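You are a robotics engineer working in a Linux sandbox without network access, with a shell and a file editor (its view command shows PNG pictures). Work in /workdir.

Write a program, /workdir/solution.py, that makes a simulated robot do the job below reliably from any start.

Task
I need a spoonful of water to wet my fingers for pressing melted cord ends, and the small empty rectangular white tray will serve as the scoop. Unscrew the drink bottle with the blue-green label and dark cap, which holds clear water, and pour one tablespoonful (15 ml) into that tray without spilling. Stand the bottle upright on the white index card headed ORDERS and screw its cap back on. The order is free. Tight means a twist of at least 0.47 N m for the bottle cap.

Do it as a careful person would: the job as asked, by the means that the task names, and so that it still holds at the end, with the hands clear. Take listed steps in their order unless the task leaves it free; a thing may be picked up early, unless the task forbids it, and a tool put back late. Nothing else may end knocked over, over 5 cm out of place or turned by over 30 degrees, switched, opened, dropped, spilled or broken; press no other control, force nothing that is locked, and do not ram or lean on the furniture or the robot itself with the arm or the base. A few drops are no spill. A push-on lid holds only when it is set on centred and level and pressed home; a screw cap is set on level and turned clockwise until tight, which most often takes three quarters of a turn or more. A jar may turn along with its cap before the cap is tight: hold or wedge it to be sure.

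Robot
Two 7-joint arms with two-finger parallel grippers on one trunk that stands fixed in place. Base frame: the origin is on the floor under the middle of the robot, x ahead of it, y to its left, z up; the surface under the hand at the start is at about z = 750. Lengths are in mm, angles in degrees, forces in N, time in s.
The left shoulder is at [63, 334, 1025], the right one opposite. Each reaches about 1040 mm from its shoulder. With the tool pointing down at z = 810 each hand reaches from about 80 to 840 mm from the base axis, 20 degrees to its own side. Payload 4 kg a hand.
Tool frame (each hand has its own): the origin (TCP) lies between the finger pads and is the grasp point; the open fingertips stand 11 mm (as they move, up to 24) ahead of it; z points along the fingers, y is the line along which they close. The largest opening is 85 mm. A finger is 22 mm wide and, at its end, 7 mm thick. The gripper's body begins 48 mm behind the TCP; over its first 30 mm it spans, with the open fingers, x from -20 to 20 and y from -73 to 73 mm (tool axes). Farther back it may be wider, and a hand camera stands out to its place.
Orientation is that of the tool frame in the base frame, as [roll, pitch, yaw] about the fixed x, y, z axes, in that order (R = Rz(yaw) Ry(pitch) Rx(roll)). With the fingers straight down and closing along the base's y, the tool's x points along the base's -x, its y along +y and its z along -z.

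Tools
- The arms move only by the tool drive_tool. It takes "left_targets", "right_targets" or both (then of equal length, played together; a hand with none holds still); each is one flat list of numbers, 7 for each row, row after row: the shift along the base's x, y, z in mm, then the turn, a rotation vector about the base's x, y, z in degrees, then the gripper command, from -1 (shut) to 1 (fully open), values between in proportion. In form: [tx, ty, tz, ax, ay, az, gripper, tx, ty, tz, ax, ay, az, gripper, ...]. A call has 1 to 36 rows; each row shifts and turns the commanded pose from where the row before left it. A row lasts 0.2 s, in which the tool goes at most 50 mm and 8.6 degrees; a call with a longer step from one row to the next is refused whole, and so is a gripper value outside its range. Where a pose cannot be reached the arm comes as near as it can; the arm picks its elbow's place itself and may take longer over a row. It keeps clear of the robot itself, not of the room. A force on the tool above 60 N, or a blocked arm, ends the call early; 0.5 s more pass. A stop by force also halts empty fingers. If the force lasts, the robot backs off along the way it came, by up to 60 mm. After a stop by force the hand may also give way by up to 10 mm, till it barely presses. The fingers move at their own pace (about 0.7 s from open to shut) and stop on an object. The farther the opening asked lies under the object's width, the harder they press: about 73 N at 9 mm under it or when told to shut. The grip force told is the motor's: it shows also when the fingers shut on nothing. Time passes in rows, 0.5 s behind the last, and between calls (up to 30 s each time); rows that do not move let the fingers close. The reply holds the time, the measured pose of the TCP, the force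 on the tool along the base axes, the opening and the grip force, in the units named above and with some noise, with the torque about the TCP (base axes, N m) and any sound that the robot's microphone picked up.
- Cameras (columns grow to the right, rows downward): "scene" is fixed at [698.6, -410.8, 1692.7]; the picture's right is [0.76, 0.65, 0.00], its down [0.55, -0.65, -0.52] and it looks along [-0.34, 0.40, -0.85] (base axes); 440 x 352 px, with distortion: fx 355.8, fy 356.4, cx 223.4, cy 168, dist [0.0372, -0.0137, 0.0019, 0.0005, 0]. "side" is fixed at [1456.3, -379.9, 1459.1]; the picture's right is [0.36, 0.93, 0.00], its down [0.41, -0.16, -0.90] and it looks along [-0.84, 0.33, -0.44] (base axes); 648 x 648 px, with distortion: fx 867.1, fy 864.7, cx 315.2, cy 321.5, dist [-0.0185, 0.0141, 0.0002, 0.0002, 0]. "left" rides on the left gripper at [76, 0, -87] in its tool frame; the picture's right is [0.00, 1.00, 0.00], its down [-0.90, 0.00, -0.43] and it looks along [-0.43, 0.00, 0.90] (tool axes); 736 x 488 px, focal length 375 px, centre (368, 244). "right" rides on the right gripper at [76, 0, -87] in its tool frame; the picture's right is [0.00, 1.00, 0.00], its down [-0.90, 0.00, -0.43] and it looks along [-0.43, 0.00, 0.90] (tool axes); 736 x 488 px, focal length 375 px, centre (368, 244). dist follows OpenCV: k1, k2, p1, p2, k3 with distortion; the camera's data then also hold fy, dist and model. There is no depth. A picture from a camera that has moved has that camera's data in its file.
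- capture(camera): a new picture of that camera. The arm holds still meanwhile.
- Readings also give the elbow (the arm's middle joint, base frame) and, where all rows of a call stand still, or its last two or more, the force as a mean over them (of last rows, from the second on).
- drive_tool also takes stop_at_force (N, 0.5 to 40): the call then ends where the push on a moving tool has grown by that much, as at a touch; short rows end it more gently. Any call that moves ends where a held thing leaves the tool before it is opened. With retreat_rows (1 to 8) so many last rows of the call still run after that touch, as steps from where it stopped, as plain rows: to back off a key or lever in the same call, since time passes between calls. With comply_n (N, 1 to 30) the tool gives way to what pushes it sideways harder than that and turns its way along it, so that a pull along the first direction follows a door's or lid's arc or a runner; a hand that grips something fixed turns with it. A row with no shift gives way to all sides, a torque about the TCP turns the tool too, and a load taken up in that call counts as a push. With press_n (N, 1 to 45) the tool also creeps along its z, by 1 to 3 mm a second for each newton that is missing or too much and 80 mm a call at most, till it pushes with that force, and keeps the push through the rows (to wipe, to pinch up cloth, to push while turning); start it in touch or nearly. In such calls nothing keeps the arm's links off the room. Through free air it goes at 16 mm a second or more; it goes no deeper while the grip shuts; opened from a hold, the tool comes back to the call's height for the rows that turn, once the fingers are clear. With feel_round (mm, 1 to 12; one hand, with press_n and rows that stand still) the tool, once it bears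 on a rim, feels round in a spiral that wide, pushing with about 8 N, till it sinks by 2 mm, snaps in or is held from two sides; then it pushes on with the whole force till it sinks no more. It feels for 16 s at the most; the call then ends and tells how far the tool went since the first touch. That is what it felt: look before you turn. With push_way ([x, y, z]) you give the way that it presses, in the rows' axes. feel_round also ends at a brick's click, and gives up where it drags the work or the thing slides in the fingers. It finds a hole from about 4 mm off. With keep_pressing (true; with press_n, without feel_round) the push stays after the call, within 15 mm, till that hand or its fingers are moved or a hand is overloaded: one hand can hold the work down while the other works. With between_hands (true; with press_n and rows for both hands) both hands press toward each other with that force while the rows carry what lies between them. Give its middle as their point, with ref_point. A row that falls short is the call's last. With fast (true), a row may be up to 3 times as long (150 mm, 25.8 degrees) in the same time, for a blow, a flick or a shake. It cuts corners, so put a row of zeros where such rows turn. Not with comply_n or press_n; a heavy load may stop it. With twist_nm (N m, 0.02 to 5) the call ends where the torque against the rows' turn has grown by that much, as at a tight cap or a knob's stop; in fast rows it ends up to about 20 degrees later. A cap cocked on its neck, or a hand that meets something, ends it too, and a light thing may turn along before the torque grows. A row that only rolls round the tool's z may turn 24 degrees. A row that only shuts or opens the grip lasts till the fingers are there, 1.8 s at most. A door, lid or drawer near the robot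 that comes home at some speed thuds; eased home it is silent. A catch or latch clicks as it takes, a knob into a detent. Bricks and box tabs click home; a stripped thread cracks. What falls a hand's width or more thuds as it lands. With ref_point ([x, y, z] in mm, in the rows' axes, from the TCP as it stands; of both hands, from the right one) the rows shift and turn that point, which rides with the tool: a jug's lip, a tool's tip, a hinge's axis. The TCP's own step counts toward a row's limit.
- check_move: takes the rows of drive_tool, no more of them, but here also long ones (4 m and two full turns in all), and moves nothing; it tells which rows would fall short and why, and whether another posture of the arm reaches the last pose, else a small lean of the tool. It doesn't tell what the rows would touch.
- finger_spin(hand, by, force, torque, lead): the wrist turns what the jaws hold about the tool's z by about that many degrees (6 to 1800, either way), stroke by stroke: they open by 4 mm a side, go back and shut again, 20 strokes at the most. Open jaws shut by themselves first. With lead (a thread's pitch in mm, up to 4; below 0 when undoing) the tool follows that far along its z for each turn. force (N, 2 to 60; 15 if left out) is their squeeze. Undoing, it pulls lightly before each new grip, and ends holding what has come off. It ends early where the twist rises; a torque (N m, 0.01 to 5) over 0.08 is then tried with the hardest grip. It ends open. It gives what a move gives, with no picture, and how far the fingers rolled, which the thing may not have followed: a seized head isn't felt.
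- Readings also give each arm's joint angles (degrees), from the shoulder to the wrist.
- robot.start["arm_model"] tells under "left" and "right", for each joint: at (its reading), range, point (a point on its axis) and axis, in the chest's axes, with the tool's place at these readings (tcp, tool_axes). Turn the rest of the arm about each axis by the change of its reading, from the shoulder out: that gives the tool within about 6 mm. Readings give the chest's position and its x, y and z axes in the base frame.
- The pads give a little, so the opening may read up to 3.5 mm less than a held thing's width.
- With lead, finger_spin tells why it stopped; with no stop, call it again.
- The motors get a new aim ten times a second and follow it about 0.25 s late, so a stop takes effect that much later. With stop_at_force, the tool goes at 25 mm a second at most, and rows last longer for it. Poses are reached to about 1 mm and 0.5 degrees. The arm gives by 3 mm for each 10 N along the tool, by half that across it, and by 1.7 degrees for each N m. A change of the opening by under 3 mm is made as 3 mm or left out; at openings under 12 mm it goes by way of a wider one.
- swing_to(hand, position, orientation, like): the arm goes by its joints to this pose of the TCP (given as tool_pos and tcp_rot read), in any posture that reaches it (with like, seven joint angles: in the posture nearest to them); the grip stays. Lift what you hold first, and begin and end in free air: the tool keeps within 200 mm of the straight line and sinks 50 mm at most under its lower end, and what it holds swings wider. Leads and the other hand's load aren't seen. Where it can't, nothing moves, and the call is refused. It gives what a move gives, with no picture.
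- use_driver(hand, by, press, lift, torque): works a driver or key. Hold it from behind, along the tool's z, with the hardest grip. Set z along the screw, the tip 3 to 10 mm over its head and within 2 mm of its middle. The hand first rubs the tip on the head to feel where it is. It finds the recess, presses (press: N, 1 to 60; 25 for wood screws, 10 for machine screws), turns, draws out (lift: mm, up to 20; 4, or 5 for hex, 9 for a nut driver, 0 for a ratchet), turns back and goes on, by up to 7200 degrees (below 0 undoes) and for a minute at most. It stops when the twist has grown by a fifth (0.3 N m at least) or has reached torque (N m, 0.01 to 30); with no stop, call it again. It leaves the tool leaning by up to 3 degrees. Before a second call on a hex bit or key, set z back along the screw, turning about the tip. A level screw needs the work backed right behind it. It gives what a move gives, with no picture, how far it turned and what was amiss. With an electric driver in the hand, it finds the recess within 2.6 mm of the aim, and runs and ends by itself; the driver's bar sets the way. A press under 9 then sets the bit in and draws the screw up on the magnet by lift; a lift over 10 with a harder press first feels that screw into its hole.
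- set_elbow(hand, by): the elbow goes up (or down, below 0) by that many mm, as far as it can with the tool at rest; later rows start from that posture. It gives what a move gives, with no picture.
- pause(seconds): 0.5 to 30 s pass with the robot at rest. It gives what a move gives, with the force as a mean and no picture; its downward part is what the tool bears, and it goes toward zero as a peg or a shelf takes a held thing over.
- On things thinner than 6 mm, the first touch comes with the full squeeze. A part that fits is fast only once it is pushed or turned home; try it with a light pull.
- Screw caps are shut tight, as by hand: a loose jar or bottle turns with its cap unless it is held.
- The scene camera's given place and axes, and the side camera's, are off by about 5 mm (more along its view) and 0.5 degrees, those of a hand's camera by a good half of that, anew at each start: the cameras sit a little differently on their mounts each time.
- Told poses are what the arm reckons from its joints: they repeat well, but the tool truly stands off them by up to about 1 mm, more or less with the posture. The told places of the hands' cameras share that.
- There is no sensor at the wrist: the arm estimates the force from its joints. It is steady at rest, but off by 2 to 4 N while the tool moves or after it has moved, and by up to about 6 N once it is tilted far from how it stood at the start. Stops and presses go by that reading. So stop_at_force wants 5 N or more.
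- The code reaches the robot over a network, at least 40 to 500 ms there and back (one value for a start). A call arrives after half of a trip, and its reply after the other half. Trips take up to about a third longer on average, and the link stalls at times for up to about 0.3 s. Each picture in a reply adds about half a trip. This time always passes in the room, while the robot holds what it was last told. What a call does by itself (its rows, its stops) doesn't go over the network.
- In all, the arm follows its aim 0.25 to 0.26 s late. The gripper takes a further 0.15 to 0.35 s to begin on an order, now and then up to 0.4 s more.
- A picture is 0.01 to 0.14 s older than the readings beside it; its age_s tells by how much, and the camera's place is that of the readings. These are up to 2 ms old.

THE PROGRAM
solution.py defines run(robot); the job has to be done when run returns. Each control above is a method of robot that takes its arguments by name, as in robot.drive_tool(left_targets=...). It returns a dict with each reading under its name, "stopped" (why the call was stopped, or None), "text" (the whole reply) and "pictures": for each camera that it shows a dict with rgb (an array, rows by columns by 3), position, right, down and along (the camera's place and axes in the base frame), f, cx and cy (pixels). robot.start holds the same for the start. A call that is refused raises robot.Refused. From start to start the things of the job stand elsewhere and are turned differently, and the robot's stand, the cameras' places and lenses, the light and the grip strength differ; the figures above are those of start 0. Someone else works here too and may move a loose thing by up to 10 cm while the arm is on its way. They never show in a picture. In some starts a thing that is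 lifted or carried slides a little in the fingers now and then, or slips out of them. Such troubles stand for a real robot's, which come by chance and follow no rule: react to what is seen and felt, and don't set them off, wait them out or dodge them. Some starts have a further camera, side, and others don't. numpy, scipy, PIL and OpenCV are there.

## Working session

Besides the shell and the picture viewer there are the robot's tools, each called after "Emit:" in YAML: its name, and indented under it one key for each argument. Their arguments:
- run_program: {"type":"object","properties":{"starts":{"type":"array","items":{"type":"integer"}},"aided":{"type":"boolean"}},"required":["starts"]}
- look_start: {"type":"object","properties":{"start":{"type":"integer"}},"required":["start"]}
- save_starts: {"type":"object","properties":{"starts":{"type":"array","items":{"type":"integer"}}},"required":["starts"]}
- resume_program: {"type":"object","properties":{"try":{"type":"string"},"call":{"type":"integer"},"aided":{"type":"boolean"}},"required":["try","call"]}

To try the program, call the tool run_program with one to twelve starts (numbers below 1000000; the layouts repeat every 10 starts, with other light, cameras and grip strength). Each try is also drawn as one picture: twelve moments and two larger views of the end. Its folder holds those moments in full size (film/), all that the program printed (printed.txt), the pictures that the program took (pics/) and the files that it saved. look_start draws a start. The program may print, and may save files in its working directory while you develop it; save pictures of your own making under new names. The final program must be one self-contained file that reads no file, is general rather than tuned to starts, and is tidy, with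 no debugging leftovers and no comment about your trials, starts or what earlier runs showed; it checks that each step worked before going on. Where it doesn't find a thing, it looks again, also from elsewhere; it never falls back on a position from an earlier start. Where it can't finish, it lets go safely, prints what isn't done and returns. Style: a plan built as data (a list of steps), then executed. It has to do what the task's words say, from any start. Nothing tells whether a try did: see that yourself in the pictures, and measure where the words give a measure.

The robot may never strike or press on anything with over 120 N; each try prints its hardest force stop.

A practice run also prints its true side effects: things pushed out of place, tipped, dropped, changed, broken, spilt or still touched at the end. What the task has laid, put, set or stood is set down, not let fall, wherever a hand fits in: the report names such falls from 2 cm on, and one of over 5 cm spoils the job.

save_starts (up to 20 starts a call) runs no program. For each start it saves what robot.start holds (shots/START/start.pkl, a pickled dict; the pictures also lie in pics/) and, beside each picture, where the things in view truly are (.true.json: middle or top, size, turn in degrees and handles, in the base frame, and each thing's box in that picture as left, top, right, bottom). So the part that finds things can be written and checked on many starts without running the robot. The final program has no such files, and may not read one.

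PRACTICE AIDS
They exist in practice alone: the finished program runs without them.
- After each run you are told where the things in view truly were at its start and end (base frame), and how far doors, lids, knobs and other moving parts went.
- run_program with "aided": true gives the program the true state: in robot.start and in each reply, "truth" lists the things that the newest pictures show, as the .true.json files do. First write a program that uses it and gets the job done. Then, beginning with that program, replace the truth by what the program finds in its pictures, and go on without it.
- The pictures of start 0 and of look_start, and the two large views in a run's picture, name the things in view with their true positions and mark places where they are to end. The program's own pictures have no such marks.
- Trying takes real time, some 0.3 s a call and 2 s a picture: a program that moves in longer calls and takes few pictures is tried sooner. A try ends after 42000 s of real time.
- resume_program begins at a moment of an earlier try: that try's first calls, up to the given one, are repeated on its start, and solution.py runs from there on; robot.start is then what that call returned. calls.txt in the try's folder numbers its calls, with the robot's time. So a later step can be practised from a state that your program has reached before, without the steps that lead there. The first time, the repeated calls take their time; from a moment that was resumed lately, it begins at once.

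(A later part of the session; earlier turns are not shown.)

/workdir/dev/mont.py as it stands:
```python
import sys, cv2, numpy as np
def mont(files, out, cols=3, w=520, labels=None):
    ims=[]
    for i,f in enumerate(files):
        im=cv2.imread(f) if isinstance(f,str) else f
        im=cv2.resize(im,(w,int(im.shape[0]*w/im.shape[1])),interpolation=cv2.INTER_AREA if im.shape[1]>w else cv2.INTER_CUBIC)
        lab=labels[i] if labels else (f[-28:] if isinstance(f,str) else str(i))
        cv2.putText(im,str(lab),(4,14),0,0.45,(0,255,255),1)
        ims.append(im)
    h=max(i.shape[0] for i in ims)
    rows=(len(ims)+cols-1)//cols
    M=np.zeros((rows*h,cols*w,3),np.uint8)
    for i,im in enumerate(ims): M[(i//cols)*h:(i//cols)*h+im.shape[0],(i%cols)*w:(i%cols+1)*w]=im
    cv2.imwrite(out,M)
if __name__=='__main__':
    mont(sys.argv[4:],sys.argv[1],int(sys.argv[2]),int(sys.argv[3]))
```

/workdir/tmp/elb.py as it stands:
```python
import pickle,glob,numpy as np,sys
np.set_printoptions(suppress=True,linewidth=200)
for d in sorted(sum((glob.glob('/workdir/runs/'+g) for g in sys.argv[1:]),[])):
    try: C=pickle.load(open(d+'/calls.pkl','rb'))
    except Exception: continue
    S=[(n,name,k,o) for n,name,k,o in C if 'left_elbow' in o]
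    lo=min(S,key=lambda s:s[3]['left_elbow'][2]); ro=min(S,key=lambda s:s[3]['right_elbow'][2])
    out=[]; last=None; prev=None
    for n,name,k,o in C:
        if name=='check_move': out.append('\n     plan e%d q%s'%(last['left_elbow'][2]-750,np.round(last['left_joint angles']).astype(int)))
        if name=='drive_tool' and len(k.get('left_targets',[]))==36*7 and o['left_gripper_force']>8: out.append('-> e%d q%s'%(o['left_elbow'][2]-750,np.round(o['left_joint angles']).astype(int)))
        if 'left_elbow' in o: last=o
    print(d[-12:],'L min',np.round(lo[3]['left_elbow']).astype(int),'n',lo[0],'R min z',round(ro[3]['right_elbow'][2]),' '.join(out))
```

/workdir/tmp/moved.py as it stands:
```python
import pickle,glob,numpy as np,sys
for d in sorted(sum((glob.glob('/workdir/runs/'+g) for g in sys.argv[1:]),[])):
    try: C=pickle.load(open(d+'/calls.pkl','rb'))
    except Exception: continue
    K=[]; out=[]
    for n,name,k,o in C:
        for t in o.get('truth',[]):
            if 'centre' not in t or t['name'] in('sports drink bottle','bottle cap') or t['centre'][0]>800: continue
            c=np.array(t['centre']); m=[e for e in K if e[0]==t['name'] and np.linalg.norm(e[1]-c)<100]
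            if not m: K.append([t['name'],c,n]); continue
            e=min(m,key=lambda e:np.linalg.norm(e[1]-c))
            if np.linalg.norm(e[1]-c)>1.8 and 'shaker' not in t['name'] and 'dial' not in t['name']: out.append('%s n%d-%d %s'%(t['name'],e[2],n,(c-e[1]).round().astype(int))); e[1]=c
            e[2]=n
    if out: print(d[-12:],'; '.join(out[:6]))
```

Emit:
run_program:
  starts: [120,121,122,123,124,125,126,127,128,129]
  aided: true

```text
start 120: the program ran to its end; ended at 531 s after 246 calls; force stops 0; side effects: none; picture: runs/019_start120/film.png
truly, at the start (base frame, mm): sports drink bottle middle [522.0, -91.0, 852.0], turned 133.0 degrees; bead tray middle [499.0, -247.0, 759.0], turned -153.0 degrees; index card middle [421.0, 361.0, 751.0], turned -162.0 degrees; bottle cap middle [522.0, -91.0, 950.0], turned 133.0 degrees; shaker lid middle [677.0, 185.0, 831.0], turned -52.0 degrees; pepper dial middle [676.0, 186.0, 830.0], turned to 90.0 degrees (shut 0.0, open 90.0); shaker lid middle [706.0, 148.0, 831.0], turned -70.0 degrees; salt dial middle [707.0, 148.0, 830.0], turned to 0.0 degrees (shut 0.0, open 90.0); pepper shaker middle [677.0, 185.0, 791.0], turned -52.0 degrees; paracord middle [630.0, 103.0, 753.0]; salt shaker middle [706.0, 148.0, 791.0], turned -70.0 degrees; paracord middle [653.0, -365.0, 753.0]
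truly, at the end (base frame, mm): sports drink bottle middle [421.0, 362.0, 854.0], turned -167.0 degrees; bead tray middle [499.0, -247.0, 759.0], turned -153.0 degrees; index card middle [421.0, 361.0, 751.0], turned -162.0 degrees; bottle cap middle [421.0, 362.0, 952.0], turned 87.0 degrees; paracord offcut middle [566.0, 476.0, 752.0]; paracord offcut middle [571.0, -497.0, 752.0]; paracord middle [653.0, -365.0, 753.0]
truly, parts that move: pepper dial turns from 0 (shut) to 90 (open) degrees: 90 at the start, 90 to 90 on the way, 90 at the end; salt dial turns from 0 (shut) to 90 (open) degrees: 0 at the start, 0 to 0 on the way, 0 at the end; right sunglasses arm turns from 0 (shut) to 90 (open) degrees: 0 at the start, 0 to 0 on the way, 0 at the end; left sunglasses arm turns from 0 (shut) to 82 (open) degrees: -0 at the start, -0 to -0 on the way, -0 at the end; gas lever slides from 0 (shut) to 3 (open) mm: -0 at the start, -0 to -0 on the way, -0 at the end; spark wheel turns from 0 (shut) to 360 (open) degrees: 0 at the start, 0 to 0 on the way, 0 at the end

start 121: the program ran to its end; ended at 766 s after 410 calls; force stops 0; side effects: none; picture: runs/019_start121/film.png
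truly, at the start (base frame, mm): sports drink bottle middle [520.0, 50.0, 852.0], turned -57.0 degrees; bead tray middle [332.0, -115.0, 759.0], turned 159.0 degrees; index card middle [452.0, 343.0, 751.0], turned -115.0 degrees; bottle cap middle [520.0, 50.0, 950.0], turned -57.0 degrees; shaker lid middle [677.0, 135.0, 831.0], turned -52.0 degrees; pepper dial middle [676.0, 136.0, 830.0], turned to 90.0 degrees (shut 0.0, open 90.0)
truly, at the end (base frame, mm): sports drink bottle middle [454.0, 342.0, 854.0], turned -18.0 degrees; bead tray middle [332.0, -115.0, 759.0], turned 159.0 degrees; index card middle [452.0, 342.0, 751.0], turned -115.0 degrees; bottle cap middle [454.0, 342.0, 952.0], turned -108.0 degrees; paracord offcut middle [566.0, 426.0, 752.0]; paracord middle [653.0, -415.0, 753.0]
truly, parts that move: pepper dial turns from 0 (shut) to 90 (open) degrees: 90 at the start, 90 to 90 on the way, 90 at the end; salt dial turns from 0 (shut) to 90 (open) degrees: 0 at the start, 0 to 0 on the way, 0 at the end; left sunglasses arm turns from 0 (shut) to 82 (open) degrees: -0 at the start, -0 to -0 on the way, -0 at the end; right sunglasses arm turns from 0 (shut) to 90 (open) degrees: 0 at the start, 0 to 0 on the way, 0 at the end; spark wheel turns from 0 (shut) to 360 (open) degrees: 0 at the start, 0 to 0 on the way, 0 at the end

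start 122: the program ran to its end; ended at 456 s after 190 calls; force stops 0; side effects: none; picture: runs/019_start122/film.png
truly, at the start (base frame, mm): sports drink bottle middle [501.0, 56.0, 852.0], turned 73.0 degrees; bead tray middle [423.0, -96.0, 759.0], turned 31.0 degrees; index card middle [416.0, 293.0, 751.0], turned -145.0 degrees; bottle cap middle [501.0, 56.0, 950.0], turned 73.0 degrees; shaker lid middle [627.0, 185.0, 831.0], turned -52.0 degrees; pepper dial middle [626.0, 186.0, 830.0], turned to 90.0 degrees (shut 0.0, open 90.0); right sunglasses arm middle [711.0, -144.0, 773.0], turned to 0.0 degrees (shut 0.0, open 90.0); left sunglasses arm middle [696.0, -24.0, 773.0], turned to -0.0 degrees (shut 0.0, open 82.0); bottle cap middle [852.0, -140.0, 950.0], turned -80.0 degrees; paracord middle [580.0, 103.0, 753.0]; shaker lid middle [656.0, 148.0, 831.0], turned -70.0 degrees; salt dial middle [657.0, 148.0, 830.0], turned to 0.0 degrees (shut 0.0, open 90.0); beaded sleeve middle [674.0, -301.0, 758.0], turned 130.0 degrees; lighter middle [679.0, -297.0, 758.0], turned 130.0 degrees
truly, at the end (base frame, mm): sports drink bottle middle [417.0, 293.0, 854.0], turned 97.0 degrees; bead tray middle [423.0, -96.0, 759.0], turned 31.0 degrees; index card middle [416.0, 293.0, 751.0], turned -145.0 degrees; bottle cap middle [417.0, 293.0, 952.0], turned 6.0 degrees; paracord offcut middle [516.0, 476.0, 752.0]; paracord offcut middle [521.0, -506.0, 752.0]; paracord middle [603.0, -365.0, 753.0]; shaker lid middle [627.0, 185.0, 831.0], turned -52.0 degrees; pepper dial middle [626.0, 186.0, 830.0], turned to 90.0 degrees (shut 0.0, open 90.0)
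truly, parts that move: pepper dial turns from 0 (shut) to 90 (open) degrees: 90 at the start, 90 to 90 on the way, 90 at the end; right sunglasses arm turns from 0 (shut) to 90 (open) degrees: 0 at the start, 0 to 0 on the way, 0 at the end; left sunglasses arm turns from 0 (shut) to 82 (open) degrees: -0 at the start, -0 to -0 on the way, -0 at the end; salt dial turns from 0 (shut) to 90 (open) degrees: 0 at the start, 0 to 0 on the way, 0 at the end; gas lever slides from 0 (shut) to 3 (open) mm: -0 at the start, -0 to -0 on the way, -0 at the end; spark wheel turns from 0 (shut) to 360 (open) degrees: 0 at the start, 0 to 0 on the way, 0 at the end

start 123: the program ran to its end; ended at 717 s after 319 calls; force stops 0; side effects: none; picture: runs/019_start123/film.png
truly, at the start (base frame, mm): sports drink bottle middle [490.0, -19.0, 852.0], turned 40.0 degrees; bead tray middle [295.0, -270.0, 759.0], turned 64.0 degrees; index card middle [370.0, 280.0, 751.0], turned -89.0 degrees; bottle cap middle [490.0, -19.0, 950.0], turned 40.0 degrees; shaker lid middle [627.0, 185.0, 831.0], turned -52.0 degrees; pepper dial middle [626.0, 186.0, 830.0], turned to 90.0 degrees (shut 0.0, open 90.0); shaker lid middle [656.0, 148.0, 831.0], turned -70.0 degrees; salt dial middle [657.0, 148.0, 830.0], turned to 0.0 degrees (shut 0.0, open 90.0); pepper shaker middle [627.0, 185.0, 791.0], turned -52.0 degrees; paracord middle [580.0, 103.0, 753.0]; salt shaker middle [656.0, 148.0, 791.0], turned -70.0 degrees; left sunglasses arm middle [696.0, -24.0, 773.0], turned to -0.0 degrees (shut 0.0, open 82.0); right sunglasses arm middle [711.0, -144.0, 773.0], turned to 0.0 degrees (shut 0.0, open 90.0); paracord middle [603.0, -365.0, 753.0]
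truly, at the end (base frame, mm): sports drink bottle middle [369.0, 278.0, 854.0], turned 75.0 degrees; bead tray middle [295.0, -270.0, 759.0], turned 64.0 degrees; index card middle [370.0, 280.0, 751.0], turned -89.0 degrees; bottle cap middle [369.0, 278.0, 952.0], turned -14.0 degrees; paracord offcut middle [516.0, 476.0, 752.0]; paracord offcut middle [521.0, -506.0, 752.0]; paracord middle [603.0, -365.0, 753.0]; shaker lid middle [627.0, 185.0, 831.0], turned -52.0 degrees; pepper dial middle [626.0, 186.0, 830.0], turned to 90.0 degrees (shut 0.0, open 90.0)
truly, parts that move: pepper dial turns from 0 (shut) to 90 (open) degrees: 90 at the start, 90 to 90 on the way, 90 at the end; salt dial turns from 0 (shut) to 90 (open) degrees: 0 at the start, 0 to 0 on the way, 0 at the end; left sunglasses arm turns from 0 (shut) to 82 (open) degrees: -0 at the start, -0 to -0 on the way, -0 at the end; right sunglasses arm turns from 0 (shut) to 90 (open) degrees: 0 at the start, 0 to 0 on the way, 0 at the end; gas lever slides from 0 (shut) to 3 (open) mm: -0 at the start, -0 to -0 on the way, -0 at the end; spark wheel turns from 0 (shut) to 360 (open) degrees: 0 at the start, 0 to 0 on the way, 0 at the end

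start 124: the program ran to its end; ended at 431 s after 157 calls; force stops 0; side effects: none; picture: runs/019_start124/film.png
truly, at the start (base frame, mm): sports drink bottle middle [532.0, -56.0, 852.0], turned -63.0 degrees; bead tray middle [515.0, -226.0, 759.0], turned -42.0 degrees; index card middle [367.0, 30.0, 751.0], turned -113.0 degrees; bottle cap middle [532.0, -56.0, 950.0], turned -63.0 degrees; shaker lid middle [677.0, 135.0, 831.0], turned -52.0 degrees; pepper dial middle [676.0, 136.0, 830.0], turned to 90.0 degrees (shut 0.0, open 90.0); shaker lid middle [706.0, 98.0, 831.0], turned -70.0 degrees; salt dial middle [707.0, 98.0, 830.0], turned to 0.0 degrees (shut 0.0, open 90.0); pepper shaker middle [677.0, 135.0, 791.0], turned -52.0 degrees; paracord middle [630.0, 53.0, 753.0]; salt shaker middle [706.0, 98.0, 791.0], turned -70.0 degrees
truly, at the end (base frame, mm): sports drink bottle middle [366.0, 30.0, 854.0], turned -70.0 degrees; bead tray middle [515.0, -226.0, 759.0], turned -42.0 degrees; index card middle [367.0, 30.0, 751.0], turned -113.0 degrees; paracord offcut middle [566.0, 426.0, 752.0]; paracord offcut middle [571.0, -556.0, 752.0]; bottle cap middle [366.0, 30.0, 952.0], turned -160.0 degrees; paracord middle [653.0, -415.0, 753.0]
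truly, parts that move: pepper dial turns from 0 (shut) to 90 (open) degrees: 90 at the start, 90 to 90 on the way, 90 at the end; salt dial turns from 0 (shut) to 90 (open) degrees: 0 at the start, 0 to 0 on the way, 0 at the end; left sunglasses arm turns from 0 (shut) to 82 (open) degrees: -0 at the start, -0 to -0 on the way, -0 at the end; right sunglasses arm turns from 0 (shut) to 90 (open) degrees: 0 at the start, 0 to 0 on the way, 0 at the end; gas lever slides from 0 (shut) to 3 (open) mm: -0 at the start, -0 to -0 on the way, -0 at the end; spark wheel turns from 0 (shut) to 360 (open) degrees: 0 at the start, 0 to 0 on the way, 0 at the end

start 125: the program ran to its end; ended at 431 s after 192 calls; force stops 0; side effects: none; picture: runs/019_start125/film.png
truly, at the start (base frame, mm): sports drink bottle middle [511.0, -101.0, 852.0], turned -177.0 degrees; bead tray middle [468.0, -304.0, 759.0], turned -166.0 degrees; index card middle [420.0, 321.0, 751.0], turned 84.0 degrees; bottle cap middle [511.0, -101.0, 950.0], turned -177.0 degrees; shaker lid middle [626.0, 136.0, 831.0], turned -52.0 degrees; pepper dial middle [626.0, 136.0, 830.0], turned to 90.0 degrees (shut 0.0, open 90.0); shaker lid middle [656.0, 98.0, 831.0], turned -70.0 degrees; salt dial middle [657.0, 98.0, 830.0], turned to 0.0 degrees (shut 0.0, open 90.0); pepper shaker middle [626.0, 136.0, 791.0], turned -52.0 degrees; paracord middle [580.0, 53.0, 753.0]; salt shaker middle [656.0, 98.0, 791.0], turned -70.0 degrees; paracord middle [603.0, -415.0, 753.0]; right sunglasses arm middle [711.0, -194.0, 773.0], turned to 0.0 degrees (shut 0.0, open 90.0); left sunglasses arm middle [696.0, -73.0, 773.0], turned to -0.0 degrees (shut 0.0, open 82.0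); beaded sleeve middle [675.0, -351.0, 758.0], turned 130.0 degrees; lighter middle [679.0, -347.0, 758.0], turned 130.0 degrees
truly, at the end (base frame, mm): sports drink bottle middle [419.0, 322.0, 854.0], turned -124.0 degrees; bead tray middle [468.0, -304.0, 759.0], turned -167.0 degrees; index card middle [420.0, 321.0, 751.0], turned 85.0 degrees; bottle cap middle [419.0, 322.0, 952.0], turned 134.0 degrees; paracord offcut middle [516.0, 426.0, 752.0]; paracord middle [603.0, -415.0, 753.0]; paracord offcut middle [521.0, -557.0, 752.0]
truly, parts that move: pepper dial turns from 0 (shut) to 90 (open) degrees: 90 at the start, 90 to 90 on the way, 90 at the end; salt dial turns from 0 (shut) to 90 (open) degrees: 0 at the start, 0 to 0 on the way, 0 at the end; right sunglasses arm turns from 0 (shut) to 90 (open) degrees: 0 at the start, 0 to 0 on the way, 0 at the end; left sunglasses arm turns from 0 (shut) to 82 (open) degrees: -0 at the start, -0 to -0 on the way, -0 at the end; gas lever slides from 0 (shut) to 3 (open) mm: -0 at the start, -0 to -0 on the way, -0 at the end; spark wheel turns from 0 (shut) to 360 (open) degrees: 0 at the start, 0 to 0 on the way, 0 at the end

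start 126: the program ran to its end; ended at 478 s after 177 calls; force stops 0; side effects: none; picture: runs/019_start126/film.png
truly, at the start (base frame, mm): sports drink bottle middle [496.0, 129.0, 852.0], turned 72.0 degrees; bead tray middle [282.0, -16.0, 759.0], turned 3.0 degrees; index card middle [310.0, 253.0, 751.0], turned -27.0 degrees; bottle cap middle [496.0, 129.0, 950.0], turned 72.0 degrees; paracord middle [580.0, 103.0, 753.0]; paracord offcut middle [516.0, 476.0, 752.0]; shaker lid middle [656.0, 148.0, 831.0], turned -70.0 degrees; shaker lid middle [627.0, 185.0, 831.0], turned -52.0 degrees; pepper dial middle [626.0, 186.0, 830.0], turned to 90.0 degrees (shut 0.0, open 90.0); salt dial middle [657.0, 148.0, 830.0], turned to 0.0 degrees (shut 0.0, open 90.0)
truly, at the end (base frame, mm): sports drink bottle middle [309.0, 255.0, 854.0], turned 79.0 degrees; bead tray middle [282.0, -16.0, 759.0], turned 3.0 degrees; index card middle [310.0, 253.0, 751.0], turned -27.0 degrees; bottle cap middle [309.0, 255.0, 952.0], turned -13.0 degrees; paracord offcut middle [516.0, 476.0, 752.0]; paracord offcut middle [521.0, -506.0, 752.0]; paracord middle [603.0, -365.0, 753.0]; shaker lid middle [627.0, 185.0, 831.0], turned -52.0 degrees; pepper dial middle [626.0, 186.0, 830.0], turned to 90.0 degrees (shut 0.0, open 90.0)
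truly, parts that move: pepper dial turns from 0 (shut) to 90 (open) degrees: 90 at the start, 90 to 90 on the way, 90 at the end; salt dial turns from 0 (shut) to 90 (open) degrees: 0 at the start, 0 to 0 on the way, 0 at the end; right sunglasses arm turns from 0 (shut) to 90 (open) degrees: 0 at the start, 0 to 0 on the way, 0 at the end; left sunglasses arm turns from 0 (shut) to 82 (open) degrees: -0 at the start, -0 to -0 on the way, -0 at the end; green plunger slides from 0 (shut) to 4 (open) mm: -0 at the start, -0 to -0 on the way, -0 at the end; gas lever slides from 0 (shut) to 3 (open) mm: -0 at the start, -0 to -0 on the way, -0 at the end; spark wheel turns from 0 (shut) to 360 (open) degrees: 0 at the start, 0 to 0 on the way, 0 at the end

start 127: the program ran to its end; ended at 491 s after 222 calls; force stops 0; side effects: none; picture: runs/019_start127/film.png
truly, at the start (base frame, mm): sports drink bottle middle [540.0, 141.0, 852.0], turned 52.0 degrees; bead tray middle [378.0, 26.0, 759.0], turned 139.0 degrees; index card middle [415.0, 443.0, 751.0], turned -133.0 degrees; bottle cap middle [540.0, 141.0, 950.0], turned 52.0 degrees; paracord middle [630.0, 153.0, 753.0]; shaker lid middle [677.0, 235.0, 831.0], turned -52.0 degrees; pepper dial middle [676.0, 236.0, 830.0], turned to 90.0 degrees (shut 0.0, open 90.0); shaker lid middle [706.0, 198.0, 831.0], turned -70.0 degrees; salt dial middle [707.0, 198.0, 830.0], turned to 0.0 degrees (shut 0.0, open 90.0)
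truly, at the end (base frame, mm): sports drink bottle middle [414.0, 440.0, 854.0], turned 98.0 degrees; bead tray middle [378.0, 26.0, 759.0], turned 139.0 degrees; index card middle [415.0, 443.0, 751.0], turned -133.0 degrees; bottle cap middle [414.0, 440.0, 952.0], turned 5.0 degrees; paracord offcut middle [566.0, 526.0, 752.0]; shaker lid middle [677.0, 235.0, 831.0], turned -52.0 degrees; pepper dial middle [676.0, 236.0, 830.0], turned to 90.0 degrees (shut 0.0, open 90.0)
truly, parts that move: pepper dial turns from 0 (shut) to 90 (open) degrees: 90 at the start, 90 to 90 on the way, 90 at the end; salt dial turns from 0 (shut) to 90 (open) degrees: 0 at the start, 0 to 0 on the way, 0 at the end; left sunglasses arm turns from 0 (shut) to 82 (open) degrees: -0 at the start, -0 to -0 on the way, -0 at the end; right sunglasses arm turns from 0 (shut) to 90 (open) degrees: 0 at the start, 0 to 0 on the way, 0 at the end; spark wheel turns from 0 (shut) to 360 (open) degrees: 0 at the start, 0 to 0 on the way, 0 at the end

start 128: the program ran to its end; ended at 546 s after 268 calls; force stops 0; side effects: none; picture: runs/019_start128/film.png
truly, at the start (base frame, mm): sports drink bottle middle [542.0, -49.0, 852.0], turned 158.0 degrees; bead tray middle [333.0, -198.0, 759.0], turned -173.0 degrees; index card middle [459.0, 321.0, 751.0], turned -60.0 degrees; bottle cap middle [542.0, -49.0, 950.0], turned 158.0 degrees; shaker lid middle [676.0, 136.0, 831.0], turned -52.0 degrees; pepper dial middle [676.0, 136.0, 830.0], turned to 90.0 degrees (shut 0.0, open 90.0); shaker lid middle [706.0, 98.0, 831.0], turned -70.0 degrees; salt dial middle [707.0, 98.0, 830.0], turned to 0.0 degrees (shut 0.0, open 90.0); pepper shaker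 middle [676.0, 136.0, 791.0], turned -52.0 degrees; paracord middle [630.0, 53.0, 753.0]; salt shaker middle [706.0, 98.0, 791.0], turned -70.0 degrees
truly, at the end (base frame, mm): sports drink bottle middle [462.0, 322.0, 854.0], turned -179.0 degrees; bead tray middle [333.0, -198.0, 759.0], turned -173.0 degrees; index card middle [459.0, 321.0, 751.0], turned -60.0 degrees; bottle cap middle [462.0, 322.0, 952.0], turned 104.0 degrees; paracord offcut middle [566.0, 426.0, 752.0]; paracord offcut middle [571.0, -556.0, 752.0]; paracord middle [653.0, -415.0, 753.0]
truly, parts that move: pepper dial turns from 0 (shut) to 90 (open) degrees: 90 at the start, 90 to 90 on the way, 90 at the end; salt dial turns from 0 (shut) to 90 (open) degrees: 0 at the start, 0 to 0 on the way, 0 at the end; left sunglasses arm turns from 0 (shut) to 82 (open) degrees: -0 at the start, -0 to -0 on the way, -0 at the end; right sunglasses arm turns from 0 (shut) to 90 (open) degrees: 0 at the start, 0 to 0 on the way, 0 at the end; gas lever slides from 0 (shut) to 3 (open) mm: -0 at the start, -0 to -0 on the way, -0 at the end; spark wheel turns from 0 (shut) to 360 (open) degrees: 0 at the start, 0 to 0 on the way, 0 at the end

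start 129: the program ran to its end; ended at 529 s after 226 calls; force stops 0; side effects: none; picture: runs/019_start129/film.png
truly, at the start (base frame, mm): sports drink bottle middle [494.0, 22.0, 852.0], turned 161.0 degrees; bead tray middle [474.0, -124.0, 759.0], turned 72.0 degrees; index card middle [286.0, 25.0, 751.0], turned 105.0 degrees; bottle cap middle [494.0, 22.0, 950.0], turned 161.0 degrees; shaker lid middle [627.0, 185.0, 831.0], turned -52.0 degrees; pepper dial middle [626.0, 186.0, 830.0], turned to 90.0 degrees (shut 0.0, open 90.0); shaker lid middle [656.0, 148.0, 831.0], turned -70.0 degrees; salt dial middle [657.0, 148.0, 830.0], turned to 0.0 degrees (shut 0.0, open 90.0); pepper shaker middle [627.0, 185.0, 791.0], turned -52.0 degrees; paracord middle [580.0, 103.0, 753.0]; salt shaker middle [656.0, 148.0, 791.0], turned -70.0 degrees
truly, at the end (base frame, mm): sports drink bottle middle [289.0, 26.0, 854.0], turned 155.0 degrees; bead tray middle [474.0, -124.0, 759.0], turned 72.0 degrees; index card middle [286.0, 25.0, 751.0], turned 105.0 degrees; paracord offcut middle [516.0, 476.0, 752.0]; paracord offcut middle [521.0, -506.0, 752.0]; paracord middle [603.0, -365.0, 753.0]; shaker lid middle [627.0, 185.0, 831.0], turned -52.0 degrees; pepper dial middle [626.0, 186.0, 830.0], turned to 90.0 degrees (shut 0.0, open 90.0)
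truly, parts that move: pepper dial turns from 0 (shut) to 90 (open) degrees: 90 at the start, 90 to 90 on the way, 90 at the end; salt dial turns from 0 (shut) to 90 (open) degrees: 0 at the start, 0 to 0 on the way, 0 at the end; right sunglasses arm turns from 0 (shut) to 90 (open) degrees: 0 at the start, 0 to 0 on the way, 0 at the end; left sunglasses arm turns from 0 (shut) to 82 (open) degrees: -0 at the start, -0 to -0 on the way, -0 at the end; gas lever slides from 0 (shut) to 3 (open) mm: -0 at the start, -0 to -0 on the way, -0 at the end; spark wheel turns from 0 (shut) to 360 (open) degrees: 0 at the start, 0 to 0 on the way, 0 at the end
```

```bash
cd /workdir; for s in runs/019_start*; do echo "$s: $(grep -E 'GAUGE|Not done' $s/out.txt | sed 's/ onset.*//; s/GAUGE //' | tr '\n' ';')"; done; python3 tmp/elb.py 'runs/019_*' 2>&1 | tail -30; python3 tmp/moved.py 'runs/019_*' 2>&1 | tail -30
```

```text
runs/019_start120: -0.1 (reckoned 0.0) steady False;8.9 (reckoned 7.4) steady True;13.7 (reckoned 17.1) steady True;15.0 (reckoned 19.0) steady True;
runs/019_start121: 0.6 (reckoned 0.0) steady False;9.7 (reckoned 9.1) steady True;9.8 (reckoned 9.7) steady False;13.4 (reckoned 14.2) steady True;13.5 (reckoned 14.7) steady True;13.2 (reckoned 13.5) steady False;13.0 (reckoned 13.2) steady False;13.5 (reckoned 13.0) steady False;14.2 (reckoned 15.6) steady True;
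runs/019_start122: 12.3 (reckoned 14.8) steady True;14.3 (reckoned 19.0) steady True;
runs/019_start123: 0.4 (reckoned 0.0) steady False;0.2 (reckoned 0.4) steady False;11.3 (reckoned 12.1) steady True;12.2 (reckoned 11.3) steady False;12.0 (reckoned 12.2) steady False;14.4 (reckoned 14.5) steady False;
runs/019_start124: 20.3 (reckoned 19.0) steady True;Not done: pour a tablespoonful into the tray: about 20 ml came out;
runs/019_start125: 13.1 (reckoned 11.7) steady True;14.2 (reckoned 14.5) steady True;
runs/019_start126: 16.9 (reckoned 19.0) steady True;
runs/019_start127: 13.1 (reckoned 11.6) steady True;14.4 (reckoned 14.6) steady True;
runs/019_start128: -0.2 (reckoned 0.0) steady False;9.8 (reckoned 10.6) steady True;12.6 (reckoned 15.3) steady True;13.9 (reckoned 14.5) steady True;14.2 (reckoned 13.9) steady False;
runs/019_start129: 6.9 (reckoned 7.0) steady True;11.7 (reckoned 14.3) steady True;14.4 (reckoned 19.0) steady True;
```

```bash
cd /workdir; cat runs/019_start124/out.txt; cat tmp/elb.py tmp/moved.py; cat tmp/pv.py
```

```text
survey t=51 ->  | bottle [530.7 -56.1] L 85.0/0 R 85.0/0
squeeze t=108 -> True | bottle [531.8 -55.8] L 65.1/27 R 85.0/0
water [215.3 216.1 216.3]
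close_in t=108 -> True | bottle [531.8 -55.8] L 65.1/27 R 85.0/0
take_bottle t=108 ->  | bottle [530.4 -56.4] L 65.1/27 R 85.0/0
bring_within_reach t=108 ->  | bottle [530.4 -56.4] L 65.1/27 R 85.0/0
reach_for_cap t=117 -> True | bottle [531.5 -55.5] L 65.1/28 R 62.4/0
spin -720 it has come off its thread and is still held | -370.0 strokes: 3 z 219.70000000000005
unscrew t=145 ->  | bottle [531.5 -55.5] L 65.1/27 R 41.0/66
lay_cap_down t=177 ->  | bottle [531.5 -55.5] L 65.1/27 R 62.4/0
watch_tray t=188 ->  | bottle [531.5 -55.5] L 65.1/27 R 62.4/0
  slid False 0/0.79 0/0.98
  sip 88.87 exp 1.5
  slid False 0/0.77 0/0.98
  saw 0.08 seen 0.9 poured 1.1
  sip 89.42 exp 3.7
  slid False 0/0.78 0/0.98
  saw 0.48 seen 6.1 poured 6.1
  sip 89.58 exp 9.6
  slid False 0/0.78 0/0.98
  saw 0.70 seen 10.4 poured 10.4
  sip 89.47 exp 12.9
  slid False 0/0.78 0/0.97
  saw 0.74 seen 11.3 poured 12.3
  sip 89.53 exp 14.8
  slid False 0/0.78 0/0.97
  saw 1.00 seen 19.0 poured 19.0
pour_round t=226 -> True | bottle [531.5 -55.5] L 65.1/27 R 62.4/0
squeeze t=266 -> True | bottle [531.6 -56.4] L 64.7/26 R 62.4/0
water [194.3 195.8 196.9]
close_in t=266 -> True | bottle [531.6 -56.4] L 64.7/26 R 62.4/0
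GAUGE 20.3 (reckoned 19.0) steady True onset off -0.18
Not done: pour a tablespoonful into the tray: about 20 ml came out
stand_bottle t=266 ->  | bottle [531.6 -56.4] L 64.7/26 R 62.4/0
  cap in hand (array([-1.4, -0.4, 26. ]), np.float64(-0.0))
pick_up_cap t=293 ->  | bottle [530.7 -58.4] L 64.7/26 R 41.0/68
  cap in hand (array([-1. , -1. , 25.6]), np.float64(-0.0))
  cap in hand (array([-1.5, -0.7, 26.2]), np.float64(-0.0))
seat_cap t=321 -> True | bottle [534.2 -58.7] L 64.7/26 R 41.0/68
set_cap_on t=324 ->  | bottle [534.2 -58.7] L 64.7/26 R 62.4/0
reach_for_cap t=334 -> True | bottle [529.8 -58.1] L 64.7/26 R 62.4/0
spin 900 the twist at the wrist rose to the torque asked for | 254.0 strokes: 4 z 208.89999999999998
screw_on t=367 ->  | bottle [529.8 -58.1] L 64.7/26 R 62.8/0
reach_for_cap t=404 -> True | bottle [533.5 -60.5] L 62.4/0 R 62.8/0
carry t=418 ->  | bottle [367.6  28.6] L 62.4/0 R 62.8/0
carry_to_card t=424 ->  | bottle [366.1  28.3] L 62.4/0 R 62.8/0
clear_right_hand t=426 ->  | bottle [366.1  28.3] L 62.4/0 R 62.8/0
clear_left_hand t=430 ->  | bottle [366.1  28.3] L 62.4/0 R 62.8/0
import pickle,glob,numpy as np,sys
np.set_printoptions(suppress=True,linewidth=200)
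for d in sorted(sum((glob.glob('/workdir/runs/'+g) for g in sys.argv[1:]),[])):
    try: C=pickle.load(open(d+'/calls.pkl','rb'))
    except Exception: continue
    S=[(n,name,k,o) for n,name,k,o in C if 'left_elbow' in o]
    lo=min(S,key=lambda s:s[3]['left_elbow'][2]); ro=min(S,key=lambda s:s[3]['right_elbow'][2])
    out=[]; last=None; prev=None
    for n,name,k,o in C:
        if name=='check_move': out.append('\n     plan e%d q%s'%(last['left_elbow'][2]-750,np.round(last['left_joint angles']).astype(int)))
        if name=='drive_tool' and len(k.get('left_targets',[]))==36*7 and o['left_gripper_force']>8: out.append('-> e%d q%s'%(o['left_elbow'][2]-750,np.round(o['left_joint angles']).astype(int)))
        if 'left_elbow' in o: last=o
    print(d[-12:],'L min',np.round(lo[3]['left_elbow']).astype(int),'n',lo[0],'R min z',round(ro[3]['right_elbow'][2]),' '.join(out))
import pickle,glob,numpy as np,sys
for d in sorted(sum((glob.glob('/workdir/runs/'+g) for g in sys.argv[1:]),[])):
    try: C=pickle.load(open(d+'/calls.pkl','rb'))
    except Exception: continue
    K=[]; out=[]
    for n,name,k,o in C:
        for t in o.get('truth',[]):
            if 'centre' not in t or t['name'] in('sports drink bottle','bottle cap') or t['centre'][0]>800: continue
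            c=np.array(t['centre']); m=[e for e in K if e[0]==t['name'] and np.linalg.norm(e[1]-c)<100]
            if not m: K.append([t['name'],c,n]); continue
            e=min(m,key=lambda e:np.linalg.norm(e[1]-c))
            if np.linalg.norm(e[1]-c)>1.8 and 'shaker' not in t['name'] and 'dial' not in t['name']: out.append('%s n%d-%d %s'%(t['name'],e[2],n,(c-e[1]).round().astype(int))); e[1]=c
            e[2]=n
    if out: print(d[-12:],'; '.join(out[:6]))
import sys
exec(open('dev/load.py').read())
ims=[];labs=[]
for run in sys.argv[1:]:
    L=load(run); P=[p for p in L if p['tag']=='pour_round' and p['cam']=='right']
    T=[p['T']['bead tray'] for p in L if 'bead tray' in p['T']][0]
    tray=np.array([*T['centre'][:2],T.get('turn',T.get('yaw',0))])
    pud=None;row=0
    for p in P[:8]:
        v=p['v']; t=check_tray(v,tray)
        if t is None: t=tray
        if pud is None: pud=Puddle(t,v)
        im=v.sample(v.project(pud.points),v.rgb)[...,::-1]
        w=pud.wet(v)
        im=np.clip((im-60)*1.4,0,255).astype(np.uint8).copy()
        cv2.drawContours(im,cv2.findContours(w.astype(np.uint8),cv2.RETR_LIST,cv2.CHAIN_APPROX_NONE)[0],-1,(0,0,255),1)
        ims.append(im); labs.append('%s %.2f'%(run[-3:],pud.share(v))); row+=1
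    for _ in range(8-row): ims.append(np.zeros_like(im)); labs.append('')
mont(ims,'tmp/pv.png',8,230,labs)
```

```bash
cd /workdir; cat runs/019_start121/out.txt | cut -c1-130 | sed -n 8,140p
```

```text
spin -720 it has come off its thread and is still held | -360.0 strokes: 3 z 220.0
unscrew t=132 ->  | bottle [521.  50.] L 65.7/38 R 40.9/71
lay_cap_down t=161 ->  | bottle [521.  50.] L 65.7/37 R 62.0/0
watch_tray t=173 ->  | bottle [521.  50.] L 65.1/37 R 62.0/0
  slid True 9/0.59 6/0.46
pour_round t=183 -> False | bottle [521.  50.] L 64.8/30 R 62.0/0
squeeze t=215 -> True | bottle [519.7  46.8] L 64.8/29 R 62.0/0
water [180.2 181.  180.9]
close_in t=215 -> True | bottle [519.7  46.8] L 64.8/29 R 62.0/0
GAUGE 0.6 (reckoned 0.0) steady False onset off 0.00
watch_tray t=215 ->  | bottle [519.7  46.8] L 64.8/29 R 62.0/0
  slid False 0/0.77 0/0.76
  sip 90.73 exp 2.7
  slid False 0/0.76 0/0.76
  saw 0.10 seen 1.8 poured 2.0
  sip 91.33 exp 5.6
  slid False 0/0.76 0/0.75
  saw 0.35 seen 5.0 poured 5.1
  sip 91.57 exp 9.1
  slid False 0/0.76 0/0.75
  saw 0.58 seen 9.1 poured 9.1
pour_round t=238 -> True | bottle [519.7  46.8] L 64.8/29 R 62.0/0
squeeze t=272 -> True | bottle [520.1  46. ] L 64.5/31 R 62.0/0
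water [171.1 171.9 171.8]
close_in t=272 -> True | bottle [520.1  46. ] L 64.5/31 R 62.0/0
GAUGE 9.7 (reckoned 9.1) steady True onset off 0.12
watch_tray t=272 ->  | bottle [520.1  46. ] L 64.5/31 R 62.0/0
  slid True 15/0.29 10/0.55
pour_round t=283 -> False | bottle [520.1  46. ] L 64.5/27 R 62.0/0
squeeze t=316 -> True | bottle [518.6  44.6] L 64.5/27 R 62.0/0
water [171.1 171.8 171.7]
close_in t=316 -> True | bottle [518.6  44.6] L 64.5/27 R 62.0/0
GAUGE 9.8 (reckoned 9.7) steady False onset off 0.12
watch_tray t=316 ->  | bottle [518.6  44.6] L 64.5/27 R 62.0/0
  slid False 0/0.78 0/0.76
  sip 91.40 exp 12.9
  slid False 0/0.76 0/0.76
  saw 0.11 seen 12.5 poured 12.7
  sip 91.03 exp 14.1
  slid False 0/0.76 0/0.76
  saw 0.18 seen 14.2 poured 14.2
pour_round t=334 -> True | bottle [518.6  44.6] L 64.5/27 R 62.0/0
squeeze t=367 -> True | bottle [518.7  44.2] L 64.5/26 R 62.0/0
water [168.  168.4 168.1]
close_in t=367 -> True | bottle [518.7  44.2] L 64.5/26 R 62.0/0
GAUGE 13.4 (reckoned 14.2) steady True onset off 0.16
watch_tray t=367 ->  | bottle [518.7  44.2] L 64.5/26 R 62.0/0
  slid False 0/0.76 0/0.77
  sip 91.09 exp 14.8
  slid False 0/0.76 0/0.76
  saw 0.03 seen 14.2 poured 14.7
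pour_round t=382 -> True | bottle [518.7  44.2] L 64.5/26 R 62.0/0
squeeze t=413 -> True | bottle [518.6  43.2] L 64.5/25 R 62.0/0
water [167.5 168.3 168. ]
close_in t=413 -> True | bottle [518.6  43.2] L 64.5/25 R 62.0/0
GAUGE 13.5 (reckoned 14.7) steady True onset off 0.24
watch_tray t=413 ->  | bottle [518.6  43.2] L 64.5/25 R 62.0/0
pour_round t=420 -> False | bottle [518.6  43.2] L 64.5/26 R 62.0/0
squeeze t=454 -> True | bottle [520.6  38.5] L 64.5/27 R 62.0/0
water [167.7 168.5 168.3]
close_in t=454 -> True | bottle [520.6  38.5] L 64.5/27 R 62.0/0
GAUGE 13.2 (reckoned 13.5) steady False onset off 0.24
watch_tray t=454 ->  | bottle [520.6  38.5] L 64.5/27 R 62.0/0
pour_round t=462 -> False | bottle [520.6  38.5] L 64.5/27 R 62.0/0
squeeze t=491 -> True | bottle [521.2  32.7] L 64.5/27 R 62.0/0
water [166.6 168.4 168.5]
close_in t=491 -> True | bottle [521.2  32.7] L 64.5/27 R 62.0/0
GAUGE 13.0 (reckoned 13.2) steady False onset off 0.24
watch_tray t=491 ->  | bottle [521.2  32.7] L 64.5/27 R 62.0/0
pour_round t=498 -> False | bottle [521.2  32.7] L 64.5/28 R 62.0/0
squeeze t=528 -> True | bottle [521.4  28.6] L 64.5/26 R 62.0/0
water [166.5 168.2 168. ]
close_in t=528 -> True | bottle [521.4  28.6] L 64.5/26 R 62.0/0
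GAUGE 13.5 (reckoned 13.0) steady False onset off 0.24
watch_tray t=528 ->  | bottle [521.4  28.6] L 64.5/26 R 62.0/0
  slid False 0/0.76 0/0.77
  sip 91.13 exp 14.8
  slid False 0/0.74 0/0.77
  saw 0.07 seen 15.6 poured 15.6
pour_round t=542 -> True | bottle [521.4  28.6] L 64.5/26 R 62.0/0
squeeze t=579 -> True | bottle [521.7  28.2] L 64.5/27 R 62.0/0
water [166.2 167.4 167.3]
close_in t=579 -> True | bottle [521.7  28.2] L 64.5/27 R 62.0/0
GAUGE 14.2 (reckoned 15.6) steady True onset off 0.30
pour_spoonful t=579 ->  | bottle [521.7  28.2] L 64.5/27 R 62.0/0
stand_bottle t=579 ->  | bottle [521.7  28.2] L 64.5/27 R 62.0/0
  cap in hand (array([-1.8, -0.4, 27.3]), np.float64(-0.0))
pick_up_cap t=605 ->  | bottle [522.1  29.7] L 63.9/27 R 40.3/70
  cap in hand (array([-1.4,  0.2, 26.6]), np.float64(-0.0))
  cap in hand (array([-1.6,  0.1, 27.2]), np.float64(-0.0))
seat_cap t=622 -> True | bottle [523.3  28.5] L 64.5/28 R 40.3/70
set_cap_on t=624 ->  | bottle [523.3  28.5] L 64.5/28 R 62.0/0
reach_for_cap t=634 -> True | bottle [524.7  29.3] L 64.5/28 R 62.0/0
spin 900 the twist at the wrist rose to the torque asked for | 260.0 strokes: 4 z 207.79999999999995
screw_on t=667 ->  | bottle [524.7  29.3] L 63.9/26 R 62.3/0
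reach_for_cap t=701 -> True | bottle [523.1  27.9] L 62.3/0 R 62.3/0
carry t=718 ->  | bottle [451.2 342.8] L 62.3/0 R 62.3/0
reach_for_cap t=728 -> True | bottle [448.2 302. ] L 62.3/0 R 62.3/0
carry t=737 ->  | bottle [451.9 342.3] L 62.3/0 R 62.3/0
reach_for_cap t=749 -> True | bottle [452.  302.4] L 62.3/0 R 62.3/0
carry t=759 ->  | bottle [452.1 342. ] L 62.3/0 R 62.3/0
carry_to_card t=764 ->  | bottle [453.5 342.3] L 62.3/0 R 62.3/0
clear_right_hand t=765 ->  | bottle [453.5 342.3] L 62.3/0 R 62.3/0
clear_left_hand t=766 ->  | bottle [453.5 342.3] L 62.3/0 R 62.3/0
```

```bash
cd /workdir; python3 tmp/pv.py 019_start124 019_start120 019_start122 019_start126 019_start129; python3 tmp/elb.py '019_*' | grep -v plan; python3 tmp/moved.py '019_*'; cat dev/calls.py; cat dev/load.py
```

```text
019_start120 L min [ 465  253 1108] n 165 R min z 1322 
019_start121 L min [367 529 817] n 243 R min z 1303 
019_start122 L min [ 378  604 1055] n 127 R min z 1308 
019_start123 L min [ 441  500 1080] n 230 R min z 1335 
019_start124 L min [ 460  252 1129] n 77 R min z 1336 
019_start125 L min [ 433  173 1141] n 69 R min z 1337 
019_start126 L min [ 431  528 1022] n 75 R min z 1276 
019_start127 L min [ 400  570 1090] n 95 R min z 1287 
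019_start128 L min [ 458  374 1156] n 226 R min z 1324 
019_start129 L min [ 399  579 1050] n 80 R min z 1322 
019_start120 paracord offcut n197-198 [1 8 0]
import pickle,sys,glob,numpy as np
d=glob.glob('/workdir/runs/%s'%sys.argv[1])[0]
C=pickle.load(open(d+'/calls.pkl','rb')); a,b=int(sys.argv[2]),int(sys.argv[3])
for n,name,k,o in C:
    if not a<=n<=b: continue
    h='left' if 'left_targets' in k or k.get('hand')=='left' or k.get('camera')=='left' else 'right'
    s='%d %s %s'%(n,name[:7],h[0])
    if h+'_targets' in k:
        r=np.reshape(k[h+'_targets'],(-1,7)); s+=' rows %d sum %s'%(len(r),r[:,:6].sum(0).round().astype(int))
    if h+'_tool_pos' in o: s+=' t%.0f %s %s w%.1f/%.0f F%s'%(o['t'],np.round(o[h+'_tool_pos'],1),np.round(o[h+'_tcp_rot']).astype(int),o[h+'_width'],o[h+'_gripper_force'],np.round(o[h+'_wrist_force']).astype(int))
    if len(sys.argv)>4 and h+'_joint angles' in o: s+=' q%s'%np.round(o[h+'_joint angles']).astype(int)
    if o.get('stopped'): s+=' STOP '+o['stopped']
    extra=[l for l in o['text'].split('\n') if not l.startswith(('t:','left','right','chest','stopped','truth'))and l.strip()]
    if name!='capture' and extra: s+=' | '+' / '.join(extra)[:260]
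    print(s)
import pickle,glob,sys,numpy as np
sys.path.insert(0,'/workdir/dev')
from mont import mont
for f in sorted(glob.glob('/workdir/src/[1-4]*.py')): exec(compile(open(f).read(),f,'exec'))
import os
def load(run,keep=None):
    d=glob.glob('/workdir/runs/%s'%run)[0]
    L=[p for f in sorted(glob.glob(d+'/log*.pkl')) for p in pickle.load(open(f,'rb'))]
    for p in L:
        if np.ndim(p['rgb'])<3: p['rgb']=cv2.imdecode(p['rgb'],1)
    f=d+'/err.pkl'
    if os.path.exists(f): E=pickle.load(open(f,'rb'))
    else:
        E=mounting_errors([(p['cam'],View(p)) for p in L[:8]]); pickle.dump(E,open(f,'wb'))
    if keep: L=[p for p in L if keep(p)]
    for p in L:
        p['v']=View(p,E[p['cam']])
        p['pose']={h:(np.array(p['read'][h+'_tool_pos']),Rotation.from_euler('xyz',p['read'][h+'_tcp_rot'],True).as_matrix()) for h in HANDS}
    try:
        C={n:o for n,_,_,o in pickle.load(open(d+'/calls.pkl','rb'))}
        for p in L:
            T={}
            for t in C.get(p['n'],p['read']).get('truth',[]):
                if 'centre' in t and t['centre'][0]<800: T.setdefault(t['name'],t)
            p['T']=T
    except Exception as e: print(e)
    return L
def draw(v,pts,im,s=1,col=(0,0,255),org=(0,0)):
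    for q in v.project(pts): cv2.circle(im,tuple(np.round(((q-org+0.5)*s-0.5)*8).astype(int)),6,col,-1,cv2.LINE_AA,3)
```

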